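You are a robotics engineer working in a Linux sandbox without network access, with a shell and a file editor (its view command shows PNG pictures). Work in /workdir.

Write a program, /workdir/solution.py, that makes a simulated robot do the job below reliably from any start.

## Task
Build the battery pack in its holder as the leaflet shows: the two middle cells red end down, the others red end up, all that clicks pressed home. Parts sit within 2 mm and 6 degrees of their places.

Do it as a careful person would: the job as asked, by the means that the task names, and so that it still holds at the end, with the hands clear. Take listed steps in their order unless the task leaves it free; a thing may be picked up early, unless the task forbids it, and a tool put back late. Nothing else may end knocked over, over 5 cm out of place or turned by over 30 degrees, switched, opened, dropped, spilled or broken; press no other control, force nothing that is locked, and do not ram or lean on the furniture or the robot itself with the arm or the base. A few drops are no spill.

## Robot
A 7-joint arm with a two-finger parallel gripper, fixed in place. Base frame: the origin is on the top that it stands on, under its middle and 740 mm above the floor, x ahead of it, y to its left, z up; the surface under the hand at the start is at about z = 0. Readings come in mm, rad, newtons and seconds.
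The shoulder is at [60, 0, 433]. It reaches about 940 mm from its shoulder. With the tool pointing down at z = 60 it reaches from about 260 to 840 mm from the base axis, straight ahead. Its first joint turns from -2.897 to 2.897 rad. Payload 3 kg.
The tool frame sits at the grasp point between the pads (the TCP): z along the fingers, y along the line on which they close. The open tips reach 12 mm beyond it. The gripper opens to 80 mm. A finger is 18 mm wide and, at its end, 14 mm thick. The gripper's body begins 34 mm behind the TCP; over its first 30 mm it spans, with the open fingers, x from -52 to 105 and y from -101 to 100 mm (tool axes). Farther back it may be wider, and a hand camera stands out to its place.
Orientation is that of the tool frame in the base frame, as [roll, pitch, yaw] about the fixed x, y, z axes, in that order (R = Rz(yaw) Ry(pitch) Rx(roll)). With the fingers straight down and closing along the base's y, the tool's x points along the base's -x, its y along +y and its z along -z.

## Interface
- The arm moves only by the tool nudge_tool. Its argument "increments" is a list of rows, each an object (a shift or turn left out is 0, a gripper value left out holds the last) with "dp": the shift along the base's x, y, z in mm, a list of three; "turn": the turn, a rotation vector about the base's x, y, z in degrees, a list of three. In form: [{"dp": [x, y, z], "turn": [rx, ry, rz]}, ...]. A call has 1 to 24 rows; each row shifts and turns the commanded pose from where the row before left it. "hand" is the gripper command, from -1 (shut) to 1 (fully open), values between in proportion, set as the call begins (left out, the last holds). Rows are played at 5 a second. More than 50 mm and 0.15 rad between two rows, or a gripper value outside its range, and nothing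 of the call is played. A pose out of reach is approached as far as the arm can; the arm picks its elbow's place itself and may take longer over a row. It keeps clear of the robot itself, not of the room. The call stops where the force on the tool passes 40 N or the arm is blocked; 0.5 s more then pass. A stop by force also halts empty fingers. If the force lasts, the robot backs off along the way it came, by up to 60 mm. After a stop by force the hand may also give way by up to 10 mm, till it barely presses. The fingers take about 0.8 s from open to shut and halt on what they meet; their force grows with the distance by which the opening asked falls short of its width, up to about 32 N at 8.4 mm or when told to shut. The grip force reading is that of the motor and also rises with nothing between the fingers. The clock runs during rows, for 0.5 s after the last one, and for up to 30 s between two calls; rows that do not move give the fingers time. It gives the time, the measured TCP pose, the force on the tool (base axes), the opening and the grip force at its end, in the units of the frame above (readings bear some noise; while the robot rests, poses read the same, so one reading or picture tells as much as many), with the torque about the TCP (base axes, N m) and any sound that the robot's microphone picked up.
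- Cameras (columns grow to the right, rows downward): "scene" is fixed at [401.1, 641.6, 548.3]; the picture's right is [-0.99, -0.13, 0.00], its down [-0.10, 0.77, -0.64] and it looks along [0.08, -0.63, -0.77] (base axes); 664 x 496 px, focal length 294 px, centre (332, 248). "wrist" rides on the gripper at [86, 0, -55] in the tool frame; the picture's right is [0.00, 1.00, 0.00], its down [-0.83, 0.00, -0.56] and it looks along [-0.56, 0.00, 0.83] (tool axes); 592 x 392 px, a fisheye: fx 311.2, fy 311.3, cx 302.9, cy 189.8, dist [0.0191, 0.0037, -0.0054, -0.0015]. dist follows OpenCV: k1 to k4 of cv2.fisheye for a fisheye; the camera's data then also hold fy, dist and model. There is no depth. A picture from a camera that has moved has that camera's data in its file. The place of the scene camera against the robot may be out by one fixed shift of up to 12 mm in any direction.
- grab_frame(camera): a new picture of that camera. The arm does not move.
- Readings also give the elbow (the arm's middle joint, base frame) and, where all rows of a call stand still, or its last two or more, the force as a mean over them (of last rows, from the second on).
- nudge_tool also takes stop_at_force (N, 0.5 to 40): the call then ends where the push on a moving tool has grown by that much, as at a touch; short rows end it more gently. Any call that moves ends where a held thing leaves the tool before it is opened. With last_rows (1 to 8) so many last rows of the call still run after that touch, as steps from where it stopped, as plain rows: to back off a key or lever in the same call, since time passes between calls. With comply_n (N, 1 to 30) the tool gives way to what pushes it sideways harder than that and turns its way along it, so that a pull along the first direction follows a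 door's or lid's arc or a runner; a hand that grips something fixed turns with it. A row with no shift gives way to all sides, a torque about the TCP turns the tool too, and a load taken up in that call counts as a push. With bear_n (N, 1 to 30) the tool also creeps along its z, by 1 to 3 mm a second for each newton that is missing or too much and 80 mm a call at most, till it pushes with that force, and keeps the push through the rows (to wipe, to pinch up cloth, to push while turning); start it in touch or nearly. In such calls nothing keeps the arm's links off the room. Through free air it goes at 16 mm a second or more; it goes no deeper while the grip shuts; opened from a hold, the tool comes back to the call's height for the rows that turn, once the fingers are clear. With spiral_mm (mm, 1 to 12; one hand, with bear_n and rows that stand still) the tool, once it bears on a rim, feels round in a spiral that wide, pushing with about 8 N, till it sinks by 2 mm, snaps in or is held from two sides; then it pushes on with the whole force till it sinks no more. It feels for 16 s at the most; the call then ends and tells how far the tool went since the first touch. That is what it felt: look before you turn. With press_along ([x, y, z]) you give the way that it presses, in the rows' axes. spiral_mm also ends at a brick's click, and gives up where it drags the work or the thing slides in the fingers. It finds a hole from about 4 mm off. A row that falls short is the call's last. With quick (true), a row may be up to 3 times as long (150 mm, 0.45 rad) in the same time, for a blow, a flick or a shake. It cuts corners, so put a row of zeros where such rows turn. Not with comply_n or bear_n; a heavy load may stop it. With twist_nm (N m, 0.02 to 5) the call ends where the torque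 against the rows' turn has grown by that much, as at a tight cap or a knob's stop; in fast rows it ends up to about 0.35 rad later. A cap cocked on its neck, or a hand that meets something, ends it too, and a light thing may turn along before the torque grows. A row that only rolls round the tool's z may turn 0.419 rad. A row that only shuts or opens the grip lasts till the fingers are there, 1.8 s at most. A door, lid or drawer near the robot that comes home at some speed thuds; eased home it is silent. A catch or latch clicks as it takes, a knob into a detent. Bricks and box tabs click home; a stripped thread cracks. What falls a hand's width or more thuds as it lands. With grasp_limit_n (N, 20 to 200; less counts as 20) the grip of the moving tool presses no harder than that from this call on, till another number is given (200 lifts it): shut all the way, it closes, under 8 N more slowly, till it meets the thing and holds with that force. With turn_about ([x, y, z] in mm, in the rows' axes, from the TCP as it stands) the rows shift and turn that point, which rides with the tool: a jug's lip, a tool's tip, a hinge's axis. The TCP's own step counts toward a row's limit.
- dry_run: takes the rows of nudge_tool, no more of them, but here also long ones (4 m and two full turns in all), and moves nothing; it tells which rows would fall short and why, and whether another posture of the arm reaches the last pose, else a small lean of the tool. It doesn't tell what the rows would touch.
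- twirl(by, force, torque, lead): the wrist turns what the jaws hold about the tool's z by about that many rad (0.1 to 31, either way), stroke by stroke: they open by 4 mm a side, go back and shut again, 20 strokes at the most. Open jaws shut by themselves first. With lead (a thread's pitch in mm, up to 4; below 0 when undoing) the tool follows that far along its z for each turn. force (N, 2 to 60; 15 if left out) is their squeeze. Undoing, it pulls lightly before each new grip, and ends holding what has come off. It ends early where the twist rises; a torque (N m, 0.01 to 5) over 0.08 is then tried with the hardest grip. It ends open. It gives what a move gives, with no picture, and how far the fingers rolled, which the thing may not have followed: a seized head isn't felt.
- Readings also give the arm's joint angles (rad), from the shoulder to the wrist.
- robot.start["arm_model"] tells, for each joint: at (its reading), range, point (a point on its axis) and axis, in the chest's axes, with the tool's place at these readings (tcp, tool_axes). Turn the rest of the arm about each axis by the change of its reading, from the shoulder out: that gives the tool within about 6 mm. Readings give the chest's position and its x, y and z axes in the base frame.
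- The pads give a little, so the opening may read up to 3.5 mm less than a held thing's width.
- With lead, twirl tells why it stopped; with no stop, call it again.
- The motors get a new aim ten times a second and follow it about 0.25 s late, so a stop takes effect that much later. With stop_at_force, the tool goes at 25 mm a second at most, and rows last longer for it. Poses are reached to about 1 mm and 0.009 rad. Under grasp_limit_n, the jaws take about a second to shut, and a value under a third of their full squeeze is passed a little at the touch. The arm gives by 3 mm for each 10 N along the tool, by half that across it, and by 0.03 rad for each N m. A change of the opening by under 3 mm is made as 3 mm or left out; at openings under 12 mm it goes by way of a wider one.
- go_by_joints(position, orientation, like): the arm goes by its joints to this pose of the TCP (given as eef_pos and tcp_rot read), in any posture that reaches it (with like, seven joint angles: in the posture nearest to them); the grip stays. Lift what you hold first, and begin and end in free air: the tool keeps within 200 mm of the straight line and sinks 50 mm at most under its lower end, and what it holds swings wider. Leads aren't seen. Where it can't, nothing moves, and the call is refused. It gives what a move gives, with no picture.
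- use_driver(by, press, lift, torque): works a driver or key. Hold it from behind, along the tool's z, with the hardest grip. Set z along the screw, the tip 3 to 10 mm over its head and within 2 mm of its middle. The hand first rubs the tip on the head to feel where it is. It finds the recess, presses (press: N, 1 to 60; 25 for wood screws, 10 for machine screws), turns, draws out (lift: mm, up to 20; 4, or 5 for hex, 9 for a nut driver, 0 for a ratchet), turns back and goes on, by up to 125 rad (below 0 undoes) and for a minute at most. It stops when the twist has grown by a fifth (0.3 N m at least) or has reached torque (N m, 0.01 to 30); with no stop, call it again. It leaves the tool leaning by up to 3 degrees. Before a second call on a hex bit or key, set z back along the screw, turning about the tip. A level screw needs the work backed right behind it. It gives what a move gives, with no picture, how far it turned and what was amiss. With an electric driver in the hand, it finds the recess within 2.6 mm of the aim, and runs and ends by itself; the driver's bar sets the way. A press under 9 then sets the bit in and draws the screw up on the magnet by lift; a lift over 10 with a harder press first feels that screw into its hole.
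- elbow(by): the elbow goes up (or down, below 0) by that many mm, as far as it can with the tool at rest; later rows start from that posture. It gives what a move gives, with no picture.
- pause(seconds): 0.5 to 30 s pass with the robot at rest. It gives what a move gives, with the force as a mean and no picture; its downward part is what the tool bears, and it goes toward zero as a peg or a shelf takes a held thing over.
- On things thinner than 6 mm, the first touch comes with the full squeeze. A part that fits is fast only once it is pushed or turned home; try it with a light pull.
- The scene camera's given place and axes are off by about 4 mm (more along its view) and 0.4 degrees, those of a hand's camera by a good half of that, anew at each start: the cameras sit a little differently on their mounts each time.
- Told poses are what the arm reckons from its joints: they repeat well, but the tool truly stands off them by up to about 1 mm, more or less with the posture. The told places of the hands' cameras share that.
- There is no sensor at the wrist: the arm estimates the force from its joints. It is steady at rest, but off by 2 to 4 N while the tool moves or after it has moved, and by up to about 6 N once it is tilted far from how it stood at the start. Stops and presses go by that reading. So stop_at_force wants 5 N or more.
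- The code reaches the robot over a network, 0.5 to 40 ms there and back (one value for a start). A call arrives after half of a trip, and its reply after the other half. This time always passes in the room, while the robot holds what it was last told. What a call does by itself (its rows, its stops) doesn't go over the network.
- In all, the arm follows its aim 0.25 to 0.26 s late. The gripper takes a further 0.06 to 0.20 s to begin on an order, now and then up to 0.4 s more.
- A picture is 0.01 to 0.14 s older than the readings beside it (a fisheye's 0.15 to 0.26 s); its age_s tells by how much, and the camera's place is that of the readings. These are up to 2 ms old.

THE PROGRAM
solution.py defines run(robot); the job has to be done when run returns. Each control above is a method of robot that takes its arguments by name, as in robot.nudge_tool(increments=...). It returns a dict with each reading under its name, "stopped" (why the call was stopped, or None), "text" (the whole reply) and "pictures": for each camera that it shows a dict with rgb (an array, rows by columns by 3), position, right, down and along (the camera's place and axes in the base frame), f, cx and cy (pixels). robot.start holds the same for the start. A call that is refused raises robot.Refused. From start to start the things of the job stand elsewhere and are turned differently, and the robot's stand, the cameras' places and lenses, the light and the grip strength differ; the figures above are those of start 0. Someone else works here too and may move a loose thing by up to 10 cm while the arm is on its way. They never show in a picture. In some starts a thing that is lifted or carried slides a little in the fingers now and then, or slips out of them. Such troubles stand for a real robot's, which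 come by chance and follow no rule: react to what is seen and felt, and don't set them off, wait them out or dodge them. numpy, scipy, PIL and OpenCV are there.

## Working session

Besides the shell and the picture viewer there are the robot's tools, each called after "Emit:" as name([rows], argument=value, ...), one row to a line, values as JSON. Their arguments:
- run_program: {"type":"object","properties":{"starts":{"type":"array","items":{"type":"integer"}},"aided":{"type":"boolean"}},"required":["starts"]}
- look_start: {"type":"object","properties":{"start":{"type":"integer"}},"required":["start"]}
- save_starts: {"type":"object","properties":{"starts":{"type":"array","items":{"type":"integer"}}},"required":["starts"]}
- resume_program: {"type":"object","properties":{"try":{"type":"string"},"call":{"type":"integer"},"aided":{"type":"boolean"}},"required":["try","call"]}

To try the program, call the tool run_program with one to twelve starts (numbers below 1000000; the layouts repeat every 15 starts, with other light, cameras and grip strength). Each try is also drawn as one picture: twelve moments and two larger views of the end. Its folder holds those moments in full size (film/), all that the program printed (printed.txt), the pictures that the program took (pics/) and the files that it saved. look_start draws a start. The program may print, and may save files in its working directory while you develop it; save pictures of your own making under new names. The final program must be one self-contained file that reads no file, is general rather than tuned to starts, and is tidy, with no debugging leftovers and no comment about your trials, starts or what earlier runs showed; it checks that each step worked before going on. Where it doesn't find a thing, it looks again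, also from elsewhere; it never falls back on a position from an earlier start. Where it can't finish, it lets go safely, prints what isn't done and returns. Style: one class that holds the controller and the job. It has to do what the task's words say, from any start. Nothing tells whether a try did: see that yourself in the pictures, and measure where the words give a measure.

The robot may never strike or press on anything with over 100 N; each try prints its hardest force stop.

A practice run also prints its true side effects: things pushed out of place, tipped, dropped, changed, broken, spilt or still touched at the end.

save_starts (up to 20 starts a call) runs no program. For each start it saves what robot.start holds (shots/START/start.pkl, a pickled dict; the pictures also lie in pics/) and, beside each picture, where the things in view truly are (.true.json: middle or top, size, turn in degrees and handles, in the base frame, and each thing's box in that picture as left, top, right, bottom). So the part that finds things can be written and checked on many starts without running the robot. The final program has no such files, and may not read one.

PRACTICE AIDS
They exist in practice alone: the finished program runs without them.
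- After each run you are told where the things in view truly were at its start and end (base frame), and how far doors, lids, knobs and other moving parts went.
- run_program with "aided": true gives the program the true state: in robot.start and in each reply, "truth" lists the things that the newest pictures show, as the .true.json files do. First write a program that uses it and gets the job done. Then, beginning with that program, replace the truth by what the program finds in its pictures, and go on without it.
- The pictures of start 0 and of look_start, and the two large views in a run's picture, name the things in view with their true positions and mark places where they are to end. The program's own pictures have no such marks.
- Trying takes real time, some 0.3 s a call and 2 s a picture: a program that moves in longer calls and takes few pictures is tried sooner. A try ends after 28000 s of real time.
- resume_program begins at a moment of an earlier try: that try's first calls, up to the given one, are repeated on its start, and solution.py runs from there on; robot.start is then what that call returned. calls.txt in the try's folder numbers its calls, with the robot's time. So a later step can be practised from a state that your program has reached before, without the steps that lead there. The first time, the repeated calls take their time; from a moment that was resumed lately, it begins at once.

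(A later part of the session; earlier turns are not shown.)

```bash
cd /workdir && ls && wc -l src/*.py dev/*.py && cat src/00_head.py src/10_geometry.py
```

```text
dev
pics
runs
shots
solution.py
src
start0
    37 src/00_head.py
   162 src/10_geometry.py
   114 src/20_models.py
   339 src/30_vision.py
    49 src/40_arm.py
    37 src/50_grasps.py
   453 src/60_builder.py
    80 dev/base.py
    15 dev/cam.py
    39 dev/colours.py
    14 dev/colplot.py
    24 dev/e1.py
    25 dev/e2.py
    24 dev/e3.py
    21 dev/lib.py
    11 dev/make.py
    80 dev/measure.py
    18 dev/measure2.py
    17 dev/measure3.py
    26 dev/models0.py
    14 dev/mont.py
    30 dev/scan.py
    73 dev/tail.py
  1702 total
"""Builds the battery pack in its holder. Lengths are in mm, poses are 4 x 4 matrices."""
from functools import cache
from types import SimpleNamespace

import cv2
import numpy as np
from numpy.linalg import inv, norm
from scipy.ndimage import distance_transform_edt
from scipy.spatial import cKDTree
from scipy.spatial.transform import Rotation

X, Y, Z = np.eye(3)
FACETS = np.array([[np.cos(a), np.sin(a), 0] for a in np.arange(24) * np.pi / 12] + [Z, -Z])
OPPOSITE = (FACETS @ FACETS.T).argmin(1)
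CAMERA, SIGHT = np.array([86, 0, -55]), np.array([-.5634, 0, .8262])   # the wrist camera, in the tool's frame
BACK = 60     # how far behind a grasp the hand stops for a last look
WALL = 500    # how far behind the holder the wall stands

# A colour is a set of strokes in the plane of log(red / green), log(blue / green):
# from, to, width, and the least and most log brightness.
HUES = {
    "bench": [(-.17, -.11, -.55, -.23, .06, 3.75, 5.3), (-.55, -.23, -1.6, -.37, .08, 3.3, 4.9)],
    "pcb": [(-.2, -.14, -.4, -.27, .06, 4.3, 5.3), (-.35, -.32, -1.1, -.52, .09, 3.2, 4.9)],
    "chip": [(0, .03, -.12, -.02, .1, 2, 4.5), (0, .03, -.5, -.24, .11, 2, 4.1)],
    "lamp": [(-.25, -.1, -.35, .3, .2, 4.4, 6)],
    "black": [(0, .03, -.12, -.02, .1, 2, 4.35), (0, .03, -.5, -.2, .11, 2, 3.55)],
    "slate": [(-.02, .03, -.12, .06, .09, 3.4, 4.85), (-.1, .06, -.38, -.08, .09, 3.1, 4.15)],
    "white": [(0, 0, -.06, .02, .075, 4.3, 6), (-.05, 0, -.2, -.08, .05, 3.9, 4.6)],
    "wood": [(.05, -.13, .02, -.2, .07, 4, 5.6)],
    "red": [(.42, -.03, 1.3, -.15, .22, 3, 5.4)],
    "blue": [(-.2, .27, -.9, .33, .18, 3, 5.2), (-.4, .5, -.9, .6, .2, 3, 5.2)],
    "copper": [(.27, -.36, .55, -.55, .12, 3.5, 5.7)],
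    "gold": [(0, -.45, .15, -.7, .2, 3.6, 5.7), (.2, -.6, .65, -1.15, .19, 3, 5.5)],
    "yellow": [(.1, -.42, .2, -1.6, .13, 3.8, 5.6)],
    "teal": [(-.5, -.03, -1.5, -.13, .07, 3.4, 5.3)],
}
COLOURS = list(HUES)


# ---------------------------------------------------------------- geometry

def turn(axis, degrees):
    return Rotation.from_rotvec(np.radians(degrees) * np.asarray(axis, float)).as_matrix()


def pose(R=np.eye(3), p=(0, 0, 0)):
    T = np.eye(4)
    T[:3, :3], T[:3, 3] = R, p
    return T


def apply(T, points):
    return np.asarray(points, float) @ T[:3, :3].T + T[:3, 3]


def shifted(T, by):
    return pose(T[:3, :3], T[:3, 3] + by)


def nudged(T, step, about):
    """T shifted by step[:3] and turned by the rotation vector step[3:] about a point."""
    R = Rotation.from_rotvec(step[3:]).as_matrix()
    return pose(R @ T[:3, :3], R @ (T[:3, 3] - about) + about + step[:3])


def rotvec(R):
    return Rotation.from_matrix(R).as_rotvec()


def angle(A, B):
    """Degrees between the orientations of two poses."""
    return np.degrees(np.arccos(np.clip((np.sum(A[:3, :3] * B[:3, :3]) - 1) / 2, -1, 1)))


def unit(v):
    return v / (norm(v, axis=-1, keepdims=True) + 1e-12)


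def grid(*axes):
    return np.stack(np.meshgrid(*axes, indexing="ij"), -1).reshape(-1, len(axes)).astype(float)


def outline(x, y, w, h, r, step):
    """Points round a rounded rectangle, and the outward normals there."""
    points, normals = [], []
    for k, (sx, sy) in enumerate([(1, 1), (-1, 1), (-1, -1), (1, -1)]):
        corner = np.array([x + sx * (w / 2 - r), y + sy * (h / 2 - r)])
        count = int(round(r * np.pi / 2 / step))
        for a in (k + (np.arange(count) + .5) / max(count, 1)) * np.pi / 2:
            normals.append([np.cos(a), np.sin(a)])
            points.append(corner + r * np.array(normals[-1]))
        a, length = (k + 1) * np.pi / 2, (h if k % 2 else w) - 2 * r
        n, count = np.array([np.cos(a), np.sin(a)]), int(round(length / step))
        for s in (np.arange(count) + .5) / max(count, 1) * length:
            normals.append(n)
            points.append(corner + r * n + s * np.array([-n[1], n[0]]))
    return np.reshape(points, (-1, 2)), np.reshape(normals, (-1, 2))


def make_shape(slabs):
    """A body made of slabs (colour, x, y, width, depth, corner radius, bottom, top).

    A slab of colour None is a hole in the last solid slab before it."""
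    size = np.array([s[1:] for s in slabs], float)
    solid = np.array([s[0] is not None for s in slabs])
    owner = np.maximum.accumulate(np.where(solid, np.arange(len(slabs)), 0))
    x, y, w, h, r, z0, z1 = size.T
    reach = (size[:, :2] @ FACETS[:-2, :2].T + r[:, None]
             + np.c_[w / 2 - r, h / 2 - r] @ abs(FACETS[:-2, :2]).T)
    low, high = np.c_[x - w / 2, y - h / 2, z0][solid].min(0), np.c_[x + w / 2, y + h / 2, z1][solid].max(0)
    step = np.clip(norm(high - low) / 60, .8, 4)
    rims = []
    for i, s in enumerate(size):
        points, normals = outline(*s[:5], step)
        for z in s[5:] if s[6] - s[5] > .3 else s[6:]:
            ones = np.ones((len(points), 1))
            rims.append(np.hstack([points, z * ones, -normals[:, 1:], normals[:, :1], 0 * ones, i * ones]))
    shape = SimpleNamespace(
        size=size, solid=solid, owner=owner, planes=np.c_[reach, z1, -z0].astype("f"), step=step,
        colour=np.array([COLOURS.index(slabs[i][0]) for i in owner]), rims=np.vstack(rims),
        low=low, high=high, middle=(low + high) / 2, radius=norm(high - low) / 2, templates={})
    skin = []
    for s in size[solid]:
        gap = max(2.5, 2 * step)
        points = outline(*s[:5], min(gap, s[4] + 1))[0] if s[4] > 2 else outline(*s[:4], 0, gap)[0]
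        corners = s[:2] + grid([-1, 1], [-1, 1]) * (s[2:4] / 2 - .3 * s[4])
        face = s[:2] + grid(*[np.linspace(-1, 1, int(d / gap / 2) + 2) * (d / 2 - .3 * s[4]) for d in s[2:4]])
        for z in np.linspace(s[5], s[6], int((s[6] - s[5]) / gap / 2) + 2):
            ring = np.vstack([points, corners] + [face] * (z in s[5:]))
            skin.append(np.c_[ring, np.full(len(ring), z)])
    skin = np.vstack(skin)
    shape.skin = skin[abs(distance(shape, skin)) < .35]
    return shape


def distance(shape, points):
    """Signed distance of points, given in the shape's frame, from the shape."""
    x, y, w, h, r, z0, z1 = shape.size.T
    p = points[..., None]
    a, b = abs(p[..., 0, :] - x) - w / 2 + r, abs(p[..., 1, :] - y) - h / 2 + r
    side = np.hypot(np.maximum(a, 0), np.maximum(b, 0)) + np.minimum(np.maximum(a, b), 0) - r
    level = np.maximum(z0 - p[..., 2, :], p[..., 2, :] - z1)
    d = np.hypot(np.maximum(side, 0), np.maximum(level, 0)) + np.minimum(np.maximum(side, level), 0)
    for i in np.flatnonzero(~shape.solid):
        d[..., shape.owner[i]] = np.maximum(d[..., shape.owner[i]], -d[..., i])
    return d[..., shape.solid].min(-1)


def cast(shape, T, origin, rays):
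    """Where unit rays first meet a shape at pose T: distance (inf if nowhere), slab and facet."""
    origin, rays = (origin - T[:3, 3]) @ T[:3, :3], rays @ T[:3, :3]
    depth, slab, facet = np.full(len(rays), np.inf), np.zeros(len(rays), int), np.zeros(len(rays), int)
    near = np.flatnonzero(norm(np.cross(shape.middle - origin, rays), axis=1) < shape.radius)
    if not len(near):
        return depth, slab, facet
    rate = (rays[near] @ FACETS.T + 1e-9).astype("f")[:, None]
    t = (shape.planes - (FACETS @ origin).astype("f")) / rate
    entering, leaving = np.where(rate < 0, t, -1e9), np.where(rate > 0, t, 1e9)
    t_in, t_out = entering.max(2), leaving.min(2)
    hit = np.where(shape.solid, t_in, t_out)
    good = (t_in < t_out) & (hit > 0) & (hit >= t_in[:, shape.owner]) & (hit < t_out[:, shape.owner])
    for i in np.flatnonzero(~shape.solid):
        good &= ~((shape.owner == shape.owner[i]) & (hit > t_in[:, i, None]) & (hit < t_out[:, i, None]))
    hit = np.where(good, hit, np.inf)
    rows, first = np.arange(len(near)), hit.argmin(1)
    depth[near], slab[near] = hit[rows, first], first
    facet[near] = np.where(shape.solid[first], entering[rows, first].argmax(1),
                           OPPOSITE[leaving[rows, first].argmin(1)])
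    return depth, slab, facet


def bottom(shape, T):
    """The height of a shape's lowest point, for one pose or many."""
    return (T[..., 2, :3] @ shape.skin.T).min(-1) + T[..., 2, 3]


def is_round(shape, T=np.eye(4)):
    """Whether a shape in this pose looks the same from all sides."""
    return abs(T[2, 2]) > .99 and not shape.size[:, :2].any() and np.allclose(shape.size[:, 2], 2 * shape.size[:, 4])


def clearance(shape, poses, points, most=12.):
    """For each pose of a shape, how near it comes to the points, up to a limit."""
    result = np.full(len(poses), most)
    for k, T in enumerate(poses):
        local = (points - T[:3, 3]) @ T[:3, :3]
        local = local[(abs(local - shape.middle) < (shape.high - shape.low) / 2 + most).all(1)]
        result[k] = distance(shape, local).min(initial=most)
    return result


def overlap(shape, T, others):
    """How deep a shape would reach into the bench or other things."""
    points, depth = apply(T, shape.skin), -bottom(shape, T)
    for other, at in others:
        if norm(apply(at, other.middle) - apply(T, shape.middle)) < other.radius + shape.radius:
            depth = max(depth, -clearance(other, [at], points)[0], -clearance(shape, [T], apply(at, other.skin))[0],
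                        12 * (other is shape) - norm(apply(at, other.middle) - apply(T, shape.middle)) / 2)
    return depth
```

```bash
cd /workdir && cat src/20_models.py src/30_vision.py
```

```text
# ---------------------------------------------------------------- the things

def block(colour, w, h, r, z0, z1, x=0, y=0):
    return colour, x, y, w, h, r, z0 - .01 * (not colour), z1 + .01 * (not colour)


def disc(colour, d, z0, z1, x=0, y=0):
    return block(colour, d, d, d / 2, z0, z1, x, y)


def bus_plate(width):
    return [block("copper", width, 43.4, 1.5, 0, 1), disc("gold", 7.8, 1, 15.7)]


SIDES = (-1, 1)
BORES = [(x, y) for x in (0, -21.8, 21.8) for y in (-12.35, 12.35)]
POSTS = (-10.8, 21.8)
SHAPES = {name: make_shape(slabs) for name, slabs in {
    "holder": [block("white", 124.2, 88.2, 4, 0, 10), block("yellow", 32, 8.2, 0, 2, 10.2, y=-40.2)]
    + [block("white", 6, 69, 0, 10, 17, x=40.6 * s) for s in SIDES]
    + [block("white", 20, 6, 0, 10, 17, 27.5 * s, 31.7 * t) for s in SIDES for t in SIDES]
    + [disc("white", 8.7, 10, 11.4, 53.2 * s, 34.1 * t) for s in SIDES for t in SIDES],
    "rack": [block("wood", 152.6, 100.5, 5, 0, 16)]
    + [disc(None, 19.4, 4, 16, x, 26 * s) for x in (-48, 0, 48) for s in SIDES],
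    "tray": [block("wood", 196, 72, 5, 0, 8), block("wood", 9, 23, 3, 8, 16, x=84)]
    + [block("wood", 5, 60, 0, 8, 16, x=x) for x in (-82.5, -36.5, 4, 50)],
    "plinth": [block("black", 300, 348, 0, 72, 104, 0, 42), disc("white", 160, 0, 330, 60)],
    "leaflet": [block("white", 420, 3, 0, 0, 297)],
    "foot": [block("slate", 74.2, 56.1, 2.5, 0, 11), block(None, 69, 50.8, .5, 6, 11)]
    + [disc("gold", 11.1, 6, 6.2, *b) for b in BORES],
    "lower spacer": [block("black", 68, 50, 2, 0, 20)] + [disc(None, 19, 0, 20, *b) for b in BORES],
    "cell": [disc("blue", 18.35, 0, 52.2), disc("red", 18.35, 52.2, 64.9), disc("white", 8.1, 64.9, 65.1),
             disc("white", 15, -.1, 0)],
    "upper spacer": [block("white", 68, 50, 2, 0, 14), block(None, 42, 45, .3, 12, 14, x=-11),
                     block(None, 20, 45, .3, 12, 14, x=22)]
    + [disc(None, 12.3, 10, 12, *b) for b in BORES] + [disc(None, 19, 0, 10, *b) for b in BORES],
    "wide bus plate": bus_plate(40.5),
    "narrow bus plate": bus_plate(18.6),
    "insulating plate": [block("yellow", 66, 48, 2, 0, 3)] + [disc(None, 9, 0, 3, x) for x in POSTS],
    "board": [block("pcb", 62, 44, 1.5, 0, 1.6)] + [disc(None, 8.8, 0, 1.6, x) for x in POSTS]
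    + [s for x in POSTS for s in (disc("gold", 13.2, 1.6, 1.8, x), disc(None, 8.8, 1.6, 1.8, x))]
    + [block("chip", 6.9, 5.9, 0, 1.6, 3.3, x, 16 * s) for x in (-12.5, -3.5, 18.7, 26.7) for s in SIDES]
    + [block("chip", 4.2, 16, .3, 1.6, 7, x=5.6), block("chip", 7.8, 21.6, 3, 1.6, 9.6, x=-24.4),
       block(None, 2.6, 16.5, .3, 1.6, 9.6, x=-24.4)],
    "fuse": [block("red", 4.8, 19, .5, 6.3, 18.1)] + [block("white", .8, 5.5, 0, 0, 6.3, y=4.8 * s) for s in SIDES],
    "indicator": [block("blue", 11.8, 22.7, 3, 0, 14)]
    + [block("lamp", 3, 3, 0, 14, 14.2, y=4.83 * k) for k in (-1.5, -.5, .5, 1.5)],
    "sleeve": [block("slate", 74, 56, 2, 0, 73), block(None, 70, 52, .5, 0, 73),
               block("white", 54.6, .2, 0, 23, 47.4, y=-28.1)],
    "lid": [block("teal", 74.2, 56.2, 5, 4, 25), disc("white", 8.8, 25, 30), disc(None, 5.2, 25, 30),
            block("teal", 69, 51, 3, 0, 4)],
    "cap": [disc("black", 15.8, 0, 10.4)],
}.items()}

# What the fingers may pinch, where that isn't the part's first slab.
HANDLES = {
    "cell": [disc("blue", 18.35, 0, 65)],
    "wide bus plate": bus_plate(0)[1:],
    "narrow bus plate": bus_plate(0)[1:],
    "board": [block("chip", 4.2, 16, .3, 1.6, 7, x=5.6), block("chip", 7.8, 21.6, 3, 1.6, 9.6, x=-24.4)],
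}
FURNITURE = ["plinth", "holder", "leaflet", "rack", "tray"]
SEARCH_ORDER = FURNITURE + ["insulating plate", "lid", *["cell"] * 6, "sleeve", "upper spacer", "foot", "lower spacer",
                            "wide bus plate", "narrow bus plate", "indicator", "fuse", "board", "cap"]
LEANING = ("fuse", "board")
LEAST = {"board": .28, "foot": .33, "holder": .55}   # the quality at which a match is believed, where not 0.4
UPRIGHT, INVERTED = np.eye(3), turn(X, 180)
ON_SIDES = [turn(X, -90), turn(X, 90), turn(Y, -90), turn(Y, 90)]
# How the parts can lie on the bench, the usual way first.
RESTS = {
    "cell": [UPRIGHT, ON_SIDES[0], INVERTED], "cap": [UPRIGHT, ON_SIDES[0]], "fuse": ON_SIDES[2:],
    "sleeve": ON_SIDES + [UPRIGHT, INVERTED],
    **{name: [UPRIGHT, INVERTED] + ON_SIDES for name in ("foot", "lower spacer", "upper spacer", "indicator", "lid")},
    **{name: [UPRIGHT, INVERTED] for name in ("wide bus plate", "narrow bus plate", "insulating plate", "board")},
    **{name: [UPRIGHT] for name in ("holder", "rack", "tray")},
}


def step(name, base, place, entry, flipped=False, yaws=(0, 180), early=0, tilt=8):
    """A step of the leaflet. The part goes to a place in the holder's frame, onto the base part, which it first
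    meets entry mm higher up. The fingers let go early mm higher up and may lean by tilt degrees."""
    return SimpleNamespace(name=name, base=base, entry=entry, early=early, tilt=tilt, yaws=yaws,
                           seat=pose(INVERTED if flipped else UPRIGHT, place))


ANY_YAW = range(0, 360, 30)
STEPS = [
    step("foot", "holder", (0, 0, 10), 7),
    step("lower spacer", "foot", (0, 0, 16.2), 5),
    *[step("cell", "lower spacer", (x, y, 16.3 if x else 81.3), 20, not x, ANY_YAW, 13, 0) for x, y in BORES],
    step("upper spacer", "cell", (0, 0, 71.4), 10, yaws=[0]),
    step("wide bus plate", "upper spacer", (POSTS[0], 0, 83.4), 2),
    step("narrow bus plate", "upper spacer", (POSTS[1], 0, 83.4), 2),
    step("insulating plate", "upper spacer", (0, 0, 85.4), 13.7, yaws=[0], early=4),
    step("board", "insulating plate", (0, 0, 88.4), 10.7, yaws=[0]),
    step("indicator", "board", (5.6, 0, 90), 5.4),
    step("fuse", "board", (-24.4, 0, 91.7), 6.3, tilt=53),
    step("sleeve", "upper spacer", (0, 0, 21), 66, yaws=[0]),
    step("lid", "sleeve", (0, 0, 90), 4),
    step("cap", "lid", (0, 0, 115), 5, yaws=ANY_YAW),
]


@cache
def hand_shape(inner, outer, pad=0):
    """The gripper in the tool's frame, its fingers anywhere between two openings and its body padded."""
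    body = [(62, 202, 25, -34, 0), (32, 36, 0, -46, -36), (42, 46, 0, -48.5, 73), (30, 46, 0, -58, 90)]
    finger = [(18, 14, -8, 12.3, 0), (21, 17, -22, -8, 2), (22, 26, -34, -22, 0)]
    return make_shape([block("white", w + 2 * pad, h + 2 * pad, r, -110, z + pad, x) for w, h, r, z, x in body]
                      + [disc("white", 115, -260, -110)]
                      + [block("black", w, h + (outer - inner) / 2, 0, z0, z1, y=s * ((outer + inner) / 4 + h / 2 + y))
                         for w, h, z0, z1, y in finger for s in SIDES])


# ---------------------------------------------------------------- vision

def hue_table():
    """For every tint, how well it passes for each colour; the last column is for 'unknown'."""
    tints = (grid(range(80), range(64), range(16)) + .5) * [.04, .04, .2] + [-1.7, -1.6, 2.4]
    table = np.zeros((len(tints), len(HUES) + 1), "f")
    for k, strokes in enumerate(HUES.values()):
        for a, b, c, d, width, dark, bright in strokes:
            offset, line = tints[:, :2] - [a, b], np.array([c - a, d - b])
            off = norm(offset - np.clip(offset @ line / (line @ line), 0, 1)[:, None] * line, axis=1) / width
            beyond = np.maximum(np.maximum(dark - tints[:, 2], tints[:, 2] - bright) + .1, 0) / .2
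            table[:, k] = np.maximum(table[:, k], 1 / (1 + off ** 4 + beyond ** 4))
    return table


LIKENESS = hue_table()


def make_view(picture, mount, hand):
    """A wrist picture, with the correction of the camera's mount and the hand as it stood."""
    told = pose(Rotation.from_matrix(np.c_[picture["right"], picture["down"], picture["along"]]).as_matrix(),
                picture["position"])
    rgb = picture["rgb"].astype("f")
    red, green, blue = cv2.split(np.log(cv2.GaussianBlur(rgb, (0, 0), .7) + 12))
    a, b, v = (np.clip(x, 0, n - 1).astype(np.int32) for x, n in (
        ((red - green + 1.7) / .04, 80), ((blue - green + 1.6) / .04, 64), (((red + green + blue) / 3 - 2.4) / .2, 16)))
    clear = np.pad(np.ones(np.subtract(green.shape, 6), bool), 3)
    return SimpleNamespace(told=told, T=told @ mount, rgb=rgb, tint=(a * 64 + b) * 16 + v, clear=clear, hand=hand,
                           f=np.array([picture["f"], picture["fy"]], "f"), dist=[float(k) for k in picture["dist"]],
                           c=np.array([picture["cx"], picture["cy"]], "f"), layers={})


def project(view, points):
    """Pixels of points in the fisheye picture."""
    d = (points - view.T[:3, 3].astype(points.dtype)) @ view.T[:3, :3].astype(points.dtype)
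    r = np.hypot(d[..., 0], d[..., 1]) + 1e-6
    t = np.minimum(np.arctan2(r, d[..., 2]), 1.3)
    s, (a, b, c, e) = t * t, view.dist
    return d[..., :2] * (t * (1 + s * (a + s * (b + s * (c + s * e)))) / r)[..., None] * view.f + view.c


def rays_of(view, pixels):
    """Unit rays, in the base frame, through pixels."""
    m = (pixels - view.c) / view.f
    r, (a, b, c, e) = norm(m, axis=-1, keepdims=True) + 1e-9, view.dist
    t = r
    for _ in range(3):
        t = r / (1 + t ** 2 * (a + t ** 2 * (b + t ** 2 * (c + t ** 2 * e))))
    return np.concatenate([m / r * np.sin(t), np.cos(t)], -1) @ view.T[:3, :3].T


def lookup(image, pixels):
    """The image's values at the nearest pixels; its border stands for all outside."""
    return image[np.clip(pixels[..., 1] + .5, 0, image.shape[0] - 1).astype(np.int32),
                 np.clip(pixels[..., 0] + .5, 0, image.shape[1] - 1).astype(np.int32)]


def model_edges(shape, T, view, others):
    """The edges of a shape that show in a view, with the colours expected on their two sides."""
    eye = apply(inv(T), view.T[:3, 3])
    points = [shape.rims]
    for i, (x, y, w, h, r, z0, z1) in enumerate(shape.size):
        heights = np.arange(z0 + shape.step / 2, z1, shape.step)
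        if z1 - z0 > 2:
            corners = np.array([x, y]) + grid([-1, 1], [-1, 1]) * [w / 2 - r, h / 2 - r]
            back = eye[:2] - corners
            towards, spread = np.arctan2(back[:, 1], back[:, 0]), np.arccos(np.minimum(r / norm(back, axis=1), 1))
            for sign in (-1, 1):
                n = np.c_[np.cos(towards + sign * spread), np.sin(towards + sign * spread)]
                k = (n * (corners - [x, y])).sum(1).argmax()
                points.append([[*(corners[k] + r * n[k]), z, 0, 0, 1, i] for z in heights])
    local = np.vstack([p for p in points if len(p)])
    where, along = apply(T, local[:, :3]), local[:, 3:6] @ T[:3, :3].T
    pixel = project(view, where)
    tangent = project(view, where + .5 * along) - pixel
    reach = norm(where - view.T[:3, 3], axis=1)
    keep = lookup(view.clear, pixel) & (norm(tangent, axis=1) > 40 / reach)
    local, where, pixel, tangent, reach = (a[keep] for a in (local, where, pixel, unit(tangent), reach))
    normal = tangent[:, ::-1] * [1, -1]
    offset = normal * np.clip(.35 * view.f[0] / reach, .3, 1)[:, None]
    rays = rays_of(view, np.vstack([pixel - offset, pixel + offset]))
    depth, slab, facet = (a.reshape(2, -1) for a in cast(shape, T, view.T[:3, 3], rays))
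    colour = np.where(np.isfinite(depth), shape.colour[slab], -1)
    slack = np.where(local[:, 5] > 0, 3 / (norm(np.cross(rays[:len(local)], T[:3, 2]), axis=1) + .05), 2.2)
    keep = (abs(depth - reach).min(0) < slack) & (depth.min(0) > reach - slack)
    for other, at in others + [view.hand]:
        behind, slab, _ = (a.reshape(2, -1) for a in cast(other, at, view.T[:3, 3], rays))
        keep &= behind.min(0) > reach - 3
        colour = np.where(behind < depth, other.colour[slab], colour)
    far = np.minimum(depth, 1e4)
    crease = (abs(far[0] - far[1]) > 4) | ((FACETS[facet[0]] * FACETS[facet[1]]).sum(1) < .5)
    plain = colour[0] == colour[1]
    keep &= ~plain | crease
    return SimpleNamespace(local=local[keep], where=where[keep], pixel=pixel[keep], normal=normal[keep],
                           colour=colour[:, keep], plain=plain[keep])


def find_edges(shape, T, view, others, span):
    """Model edges with the picture's edge strength up to span pixels to either side of each."""
    e = model_edges(shape, T, view, others)
    if len(e.pixel) < 8:
        return None
    offsets = np.arange(-span - 2, span + 2.1, .5)
    line = e.pixel[:, None] + offsets[:, None] * e.normal[:, None]
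    aside = (e.normal[:, ::-1] * [1, -1])[:, None]
    profile = sum(cv2.remap(view.rgb, (line + k * aside).astype("f"), None, cv2.INTER_CUBIC,
                            borderMode=cv2.BORDER_REPLICATE) for k in (-1, 0, 1)) / 3
    slope = profile[:, 5:-3] + profile[:, 6:-2] - profile[:, 3:-5] - profile[:, 2:-6]
    slope /= 2 * np.sqrt(profile[:, 4:-4].max(2, keepdims=True).clip(0) / 128 + .1)
    e.offsets, e.slope = offsets[4:-4], norm(slope - .4 * slope.mean(2, keepdims=True), axis=2)
    e.strength = e.slope / (e.slope + 14)
    tint = lookup(view.tint, line)
    first, second = (LIKENESS[tint, c[:, None]] for c in e.colour)
    change = (first[:, :-8] - first[:, 8:] + second[:, 8:] - second[:, :-8]) / (e.colour >= 0).sum(0)[:, None]
    e.strength *= np.where(e.plain[:, None], 1, np.clip(.55 + change, .15, 1))
    peak = np.zeros(e.slope.shape, bool)
    peak[:, 1:-1] = (e.slope[:, 1:-1] >= e.slope[:, :-2]) & (e.slope[:, 1:-1] > e.slope[:, 2:])
    e.strength *= peak & lookup(view.clear, line[:, 4:-4])
    before, after = np.roll(e.slope, 1, 1), np.roll(e.slope, -1, 1)
    e.place = e.offsets + .25 * np.clip((after - before) / (2 * e.slope - before - after + 1e-6), -1, 1)
    e.gain = np.stack([((project(view, e.where + .1 * a) - e.pixel) * e.normal).sum(1) * 10 for a in (X, Y, Z)], 1)
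    return e


def match_edges(e, expected, spread):
    """For each model edge, the offset of the likeliest picture edge and the weight to give it."""
    liking = e.strength * np.exp(-.5 * ((e.place - expected[:, None]) / spread) ** 2)
    rows, best = np.arange(len(liking)), liking.argmax(1)
    return e.place[rows, best], liking[rows, best] * e.strength[rows, best] * np.where(e.plain, .2, 1)


def solve_edges(terms, weight, wanted, span):
    """Least squares over (edges, Jacobian) terms and a prior, while the matches are narrowed down."""
    x = np.zeros(len(weight))
    for spread in np.geomspace(max(span / 2, 1), max(.7, span / 6), 5):
        H, b = weight, weight @ wanted
        for e, J in terms:
            offset, w = match_edges(e, J @ x, spread)
            w = w * 2 / spread ** 2 * min(1, 150 / len(w))
            H, b = H + J.T @ (J * w[:, None]), b + J.T @ (w * offset)
        x = np.linalg.solve(H, b)
    return x


def fit(shape, T, views, others, prior, sigma, spans=(6, 4, 3), axes=np.eye(3)):
    """The pose near T whose edges best match the views, given a prior pose and its spreads along and about axes."""
    scaled = np.kron(np.eye(2), axes) / np.r_[sigma[:3], np.radians(sigma[3:])]
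    for span in spans:
        middle = apply(T, shape.middle)
        edges = [find_edges(shape, T, view, others, span) for view in views]
        terms = [(e, np.hstack([e.gain, np.cross(e.where - middle, e.gain)])) for e in edges if e]
        wanted = np.r_[apply(prior, shape.middle) - middle, rotvec(prior[:3, :3] @ T[:3, :3].T)]
        T = nudged(T, solve_edges(terms, scaled @ scaled.T, wanted, span), middle)
    return T


def edge_support(shape, T, views, others):
    """The share of a shape's expected edges that the views show."""
    found, expected = 0, 3
    for e in filter(None, (find_edges(shape, T, view, others, 2) for view in views)):
        weight = np.where(e.plain, .2, 1)
        found += weight @ np.minimum(e.strength * np.exp(-.5 * e.place ** 2) / .5, 1).max(1)
        expected += weight.sum()
    return found / expected


def backdrop(view, others):
    """The depth and colour that the known things give each block of 3 x 3 pixels."""
    pixels = grid(np.arange(1, view.rgb.shape[0] + 1, 3), np.arange(1, view.rgb.shape[1] + 1, 3))[:, ::-1]
    depth, colour = np.full(len(pixels), 1e4), np.full(len(pixels), -1)
    for shape, T in others + [view.hand]:
        key = id(shape), T.tobytes(), view.T.tobytes()
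        if key not in view.layers:
            if view.layers.get("for") is not view.T:
                view.layers = {"for": view.T, "rays": rays_of(view, pixels)}
            reach, slab, _ = cast(shape, T, view.T[:3, 3], view.layers["rays"])
            hit = np.flatnonzero(np.isfinite(reach))
            view.layers[key] = hit, reach[hit], shape.colour[slab[hit]]
        hit, reach, paint = view.layers[key]
        nearer = reach < depth[hit]
        depth[hit[nearer]], colour[hit[nearer]] = reach[nearer], paint[nearer]
    rows = len(range(1, view.rgb.shape[0] + 1, 3))
    depth, colour = (a.reshape(rows, -1).repeat(3, 0).repeat(3, 1)[:view.rgb.shape[0], :view.rgb.shape[1]]
                     for a in (depth.astype("f"), colour))
    return SimpleNamespace(view=view, depth=np.where(view.clear, cv2.erode(depth, np.ones((3, 3))), 0), colour=colour,
                           explained=cv2.dilate(LIKENESS[view.tint, colour], np.ones((3, 3))))


def template(shape, direction):
    """Sample points of a shape seen from a direction: a group for each colour and one just outside it."""
    if direction not in shape.templates:
        way, halo, n = unit(np.array(direction, float)), 3 + .08 * shape.radius, 64
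        across = unit(np.cross(way, [.6, .8, .01]))
        eye, ticks = shape.middle + 400 * way, np.linspace(-1, 1, n) * (shape.radius + halo)
        rays = unit(shape.middle + grid(ticks, ticks) @ [across, np.cross(way, across)] - eye)
        depth, slab, _ = cast(shape, np.eye(4), eye, rays)
        gap, nearest = distance_transform_edt(np.isinf(depth).reshape(n, n), ticks[1] - ticks[0], return_indices=True)
        gap, nearest = gap.ravel(), (nearest[0] * n + nearest[1]).ravel()
        points, colour = eye + rays * depth[nearest, None], shape.colour[slab[nearest]]
        groups = [np.flatnonzero((gap == 0) & (colour == c)) for c in np.unique(shape.colour)]
        weight = np.sqrt([len(g) * (len(g) > 3) for g in groups]) + 1e-6
        groups.append(np.flatnonzero((gap > .3 * halo) & (gap < halo)))
        picks = np.array([g[(np.arange(40) * .618 % 1 * len(g)).astype(int)] if len(g) else np.zeros(40, int)
                          for g in groups])
        shape.templates[direction] = (np.nan_to_num(points[picks]).astype("f"), colour[picks],
                                      np.r_[.6 * weight / weight.sum(), .4])
    return shape.templates[direction]


def agreement(shape, R, middles, backdrops):
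    """For many poses of a shape (turns R, middles), how well its colours match the views, from 0 to 1."""
    total, count = np.zeros(len(R)), np.full(len(R), 1e-3)
    for back in backdrops:
        view = back.view
        to_eye = view.T[:3, 3] - middles
        rows = np.flatnonzero((abs(project(view, middles) - view.c) < view.c + 15).all(1))
        if not len(rows):
            continue
        directions, which = np.unique(np.rint(3 * unit(np.einsum("hij,hi->hj", R[rows], to_eye[rows]))).astype(int),
                                      axis=0, return_inverse=True)
        points, colour, weight = (np.array(a)[which] for a in zip(*(template(shape, tuple(d)) for d in directions)))
        points = ((points - shape.middle.astype("f")) @ R[rows, None].transpose(0, 1, 3, 2).astype("f")
                  + middles[rows, None, None].astype("f"))
        pixel = project(view, points)
        at = lookup(np.arange(view.tint.size, dtype=np.int32).reshape(view.tint.shape), pixel)
        seen = (back.depth.take(at) > norm(points - view.T[:3, 3].astype("f"), axis=-1) - 8).astype("f")
        like = LIKENESS[view.tint.take(at), colour]
        taken = back.colour.take(at) == colour
        like[:, -1] = 1 - like[:, -1]
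        seen[:, -1] *= ~taken[:, -1]
        like[:, :-1] *= 1 - .4 * taken[:, :-1]
        share = ((like * seen).sum(2) + .5) / (seen.sum(2) + 1)
        shown = (np.average(seen.mean(2)[:, :-1], 1, weight[:, :-1])) ** 2
        closeness, weight = (300 / norm(to_eye[rows], axis=1)) ** 2, weight * (seen.mean(2) + .1) ** .5
        total[rows] += closeness * shown * np.exp((weight * np.log(share)).sum(1) / weight.sum(1))
        count[rows] += closeness * (shown + .03)
    return total / count


def anneal(shape, T, backdrops, spread, rng):
    """The best colour match that a shrinking random search finds around T, and its score."""
    R, middles = T[None, :3, :3], apply(T, shape.middle)[None]
    for shrink in np.geomspace(1, .15, 7):
        parent = np.arange(160) % len(R)
        step = rng.normal(size=(160, 6)) * spread * shrink * (np.arange(160) >= len(R))[:, None]
        R, middles = Rotation.from_rotvec(np.radians(step[:, 3:])).as_matrix() @ R[parent], middles[parent] + step[:, :3]
        score = agreement(shape, R, middles, backdrops)
        best = np.argsort(-score)[:10]
        R, middles = R[best], middles[best]
    return pose(R[0], middles[0] - R[0] @ shape.middle), score.max()


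def candidates(shape, rests, places, backdrops, count):
    """The likeliest distinct poses of a shape that lies, in one of its rests, at one of the places."""
    marked = np.zeros(len(places))
    middles = np.c_[places, np.full(len(places), 4 - bottom(shape, pose(rests[0], -rests[0] @ shape.middle)))]
    for back in backdrops:
        own = LIKENESS[:, np.unique(shape.colour)].max(1) * (1 - LIKENESS[:, 0])
        size = int(shape.radius * .5) + 3
        density = cv2.blur(own[back.view.tint] * (1 - back.explained) * back.view.clear, (size, size))
        marked += lookup(density * back.view.clear, project(back.view, middles)) > .17
    yaws = np.arange(0, 360, 24)
    turns = np.array([turn(Z, yaw) @ R for R in rests for yaw in (yaws[:1] if is_round(shape, R) else yaws)])
    heights = -(np.einsum("hj,pj->hp", turns[:, 2], shape.skin - shape.middle)).min(1)
    place, which, lift = grid(np.flatnonzero(marked >= min(2, len(backdrops))), range(len(turns)), (0, 12)).astype(int).T
    R, middles = turns[which], np.c_[places[place], heights[which] + lift]
    score = np.concatenate([agreement(shape, R[i:i + 3000], middles[i:i + 3000], backdrops)
                            for i in range(0, len(R), 3000)] + [[]])
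    found = []
    while len(found) < count and score.max(initial=0) > .3:
        k = score.argmax()
        found.append(pose(R[k], middles[k] - R[k] @ shape.middle))
        score[norm(middles[:, :2] - middles[k, :2], axis=1) < .9 * np.sort(shape.high - shape.low)[1]] = 0
    return found


def calibrate(things, views, mount):
    """The camera's true place on the hand, from things that stand flat and were seen from many sides."""
    poses, slack = [T for _, T in things], np.zeros((len(views), 3))
    first = 6 + 6 * len(things)
    for span in (6, 4, 3, 3):
        terms = []
        for j, view in enumerate(views):
            view.T = shifted(view.told @ mount, slack[j])
            for i, (shape, _) in enumerate(things):
                e = find_edges(shape, poses[i], view, [], span)
                if e:
                    J = np.zeros((len(e.gain), first + slack.size))
                    J[:, :6] = -np.hstack([e.gain @ view.T[:3, :3],
                                           np.cross(e.where - view.T[:3, 3], e.gain) @ view.T[:3, :3]])
                    J[:, 6 + 6 * i:12 + 6 * i] = np.hstack([e.gain, np.cross(e.where - poses[i][:3, 3], e.gain)])
                    J[:, first + 3 * j:first + 3 * j + 3] = -e.gain
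                    terms.append((e, J))
        sigma = np.r_[[2.5] * 3, [.004] * 3, [10, 10, 10, .002, .002, 1] * len(things), [.5] * slack.size]
        wanted = np.concatenate([-mount[:3, 3], -rotvec(mount[:3, :3])]
                                + [np.r_[0, 0, 0, np.cross(T[:3, 2], Z)] for T in poses] + [-slack.ravel()])
        x = solve_edges(terms, np.diag(sigma ** -2), wanted, span)
        mount = mount @ pose(Rotation.from_rotvec(x[3:6]).as_matrix(), x[:3])
        poses = [nudged(T, step, T[:3, 3]) for T, step in zip(poses, x[6:first].reshape(-1, 6))]
        slack += x[first:].reshape(-1, 3)
    for view in views:
        view.T = view.told @ mount
    return mount, poses


def quality(shape, T, backdrops, others):
    """How well both the colours and the edges bear a pose out, from 0 to 1."""
    colours = agreement(shape, T[None, :3, :3], apply(T, shape.middle)[None], backdrops)[0]
    return colours * edge_support(shape, T, [back.view for back in backdrops], others)


def nearest_views(backdrops, point, count):
    """Those that show a point best."""
    def cost(back):
        reach = norm(point - back.view.T[:3, 3])
        pixel = project(back.view, point)
        return reach + .3 * norm(pixel - back.view.c) + 1e4 * (lookup(back.depth, pixel) < reach - 40)
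    return [back for back in sorted(backdrops, key=cost)[:count] if cost(back) < 1e4]


def refine(shape, guesses, backdrops, others, rng, leaning=False):
    """Fits a shape around rough poses, each also turned by quarters: (quality, pose), the best first."""
    rough, results, reach = [], [], 2 + shape.radius / 10
    for T in guesses:
        middle, up = apply(T, shape.middle), T[:3, np.argmax(abs(T[2, :3]))]
        near = nearest_views(backdrops, middle, 3)
        for yaw, tilt in grid([0] if is_round(shape, T) else np.arange(4) * np.pi / 2, [0, 12][:1 + leaning]):
            start = nudged(T, np.r_[0, 0, 0, yaw * (up if tilt else Z)], middle)
            spread = [reach, reach, 4, tilt, tilt, 0 if is_round(shape, T) else 12]
            rough.append((*anneal(shape, start, near, spread, rng), near, tilt))
    rough.sort(key=lambda r: -r[1])
    for T, score, near, tilt in rough[:12]:
        if score > .75 * rough[0][1]:
            T = fit(shape, T, [back.view for back in near], others, T, [5, 5, 5, tilt + .1, tilt + .1, 10], (5, 3))
            doubt = .003 * tilt + .06 * max(overlap(shape, T, others) - 4, 0)
            results.append((quality(shape, T, near, others) - doubt, T))
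    return sorted(results, key=lambda result: -result[0])
```

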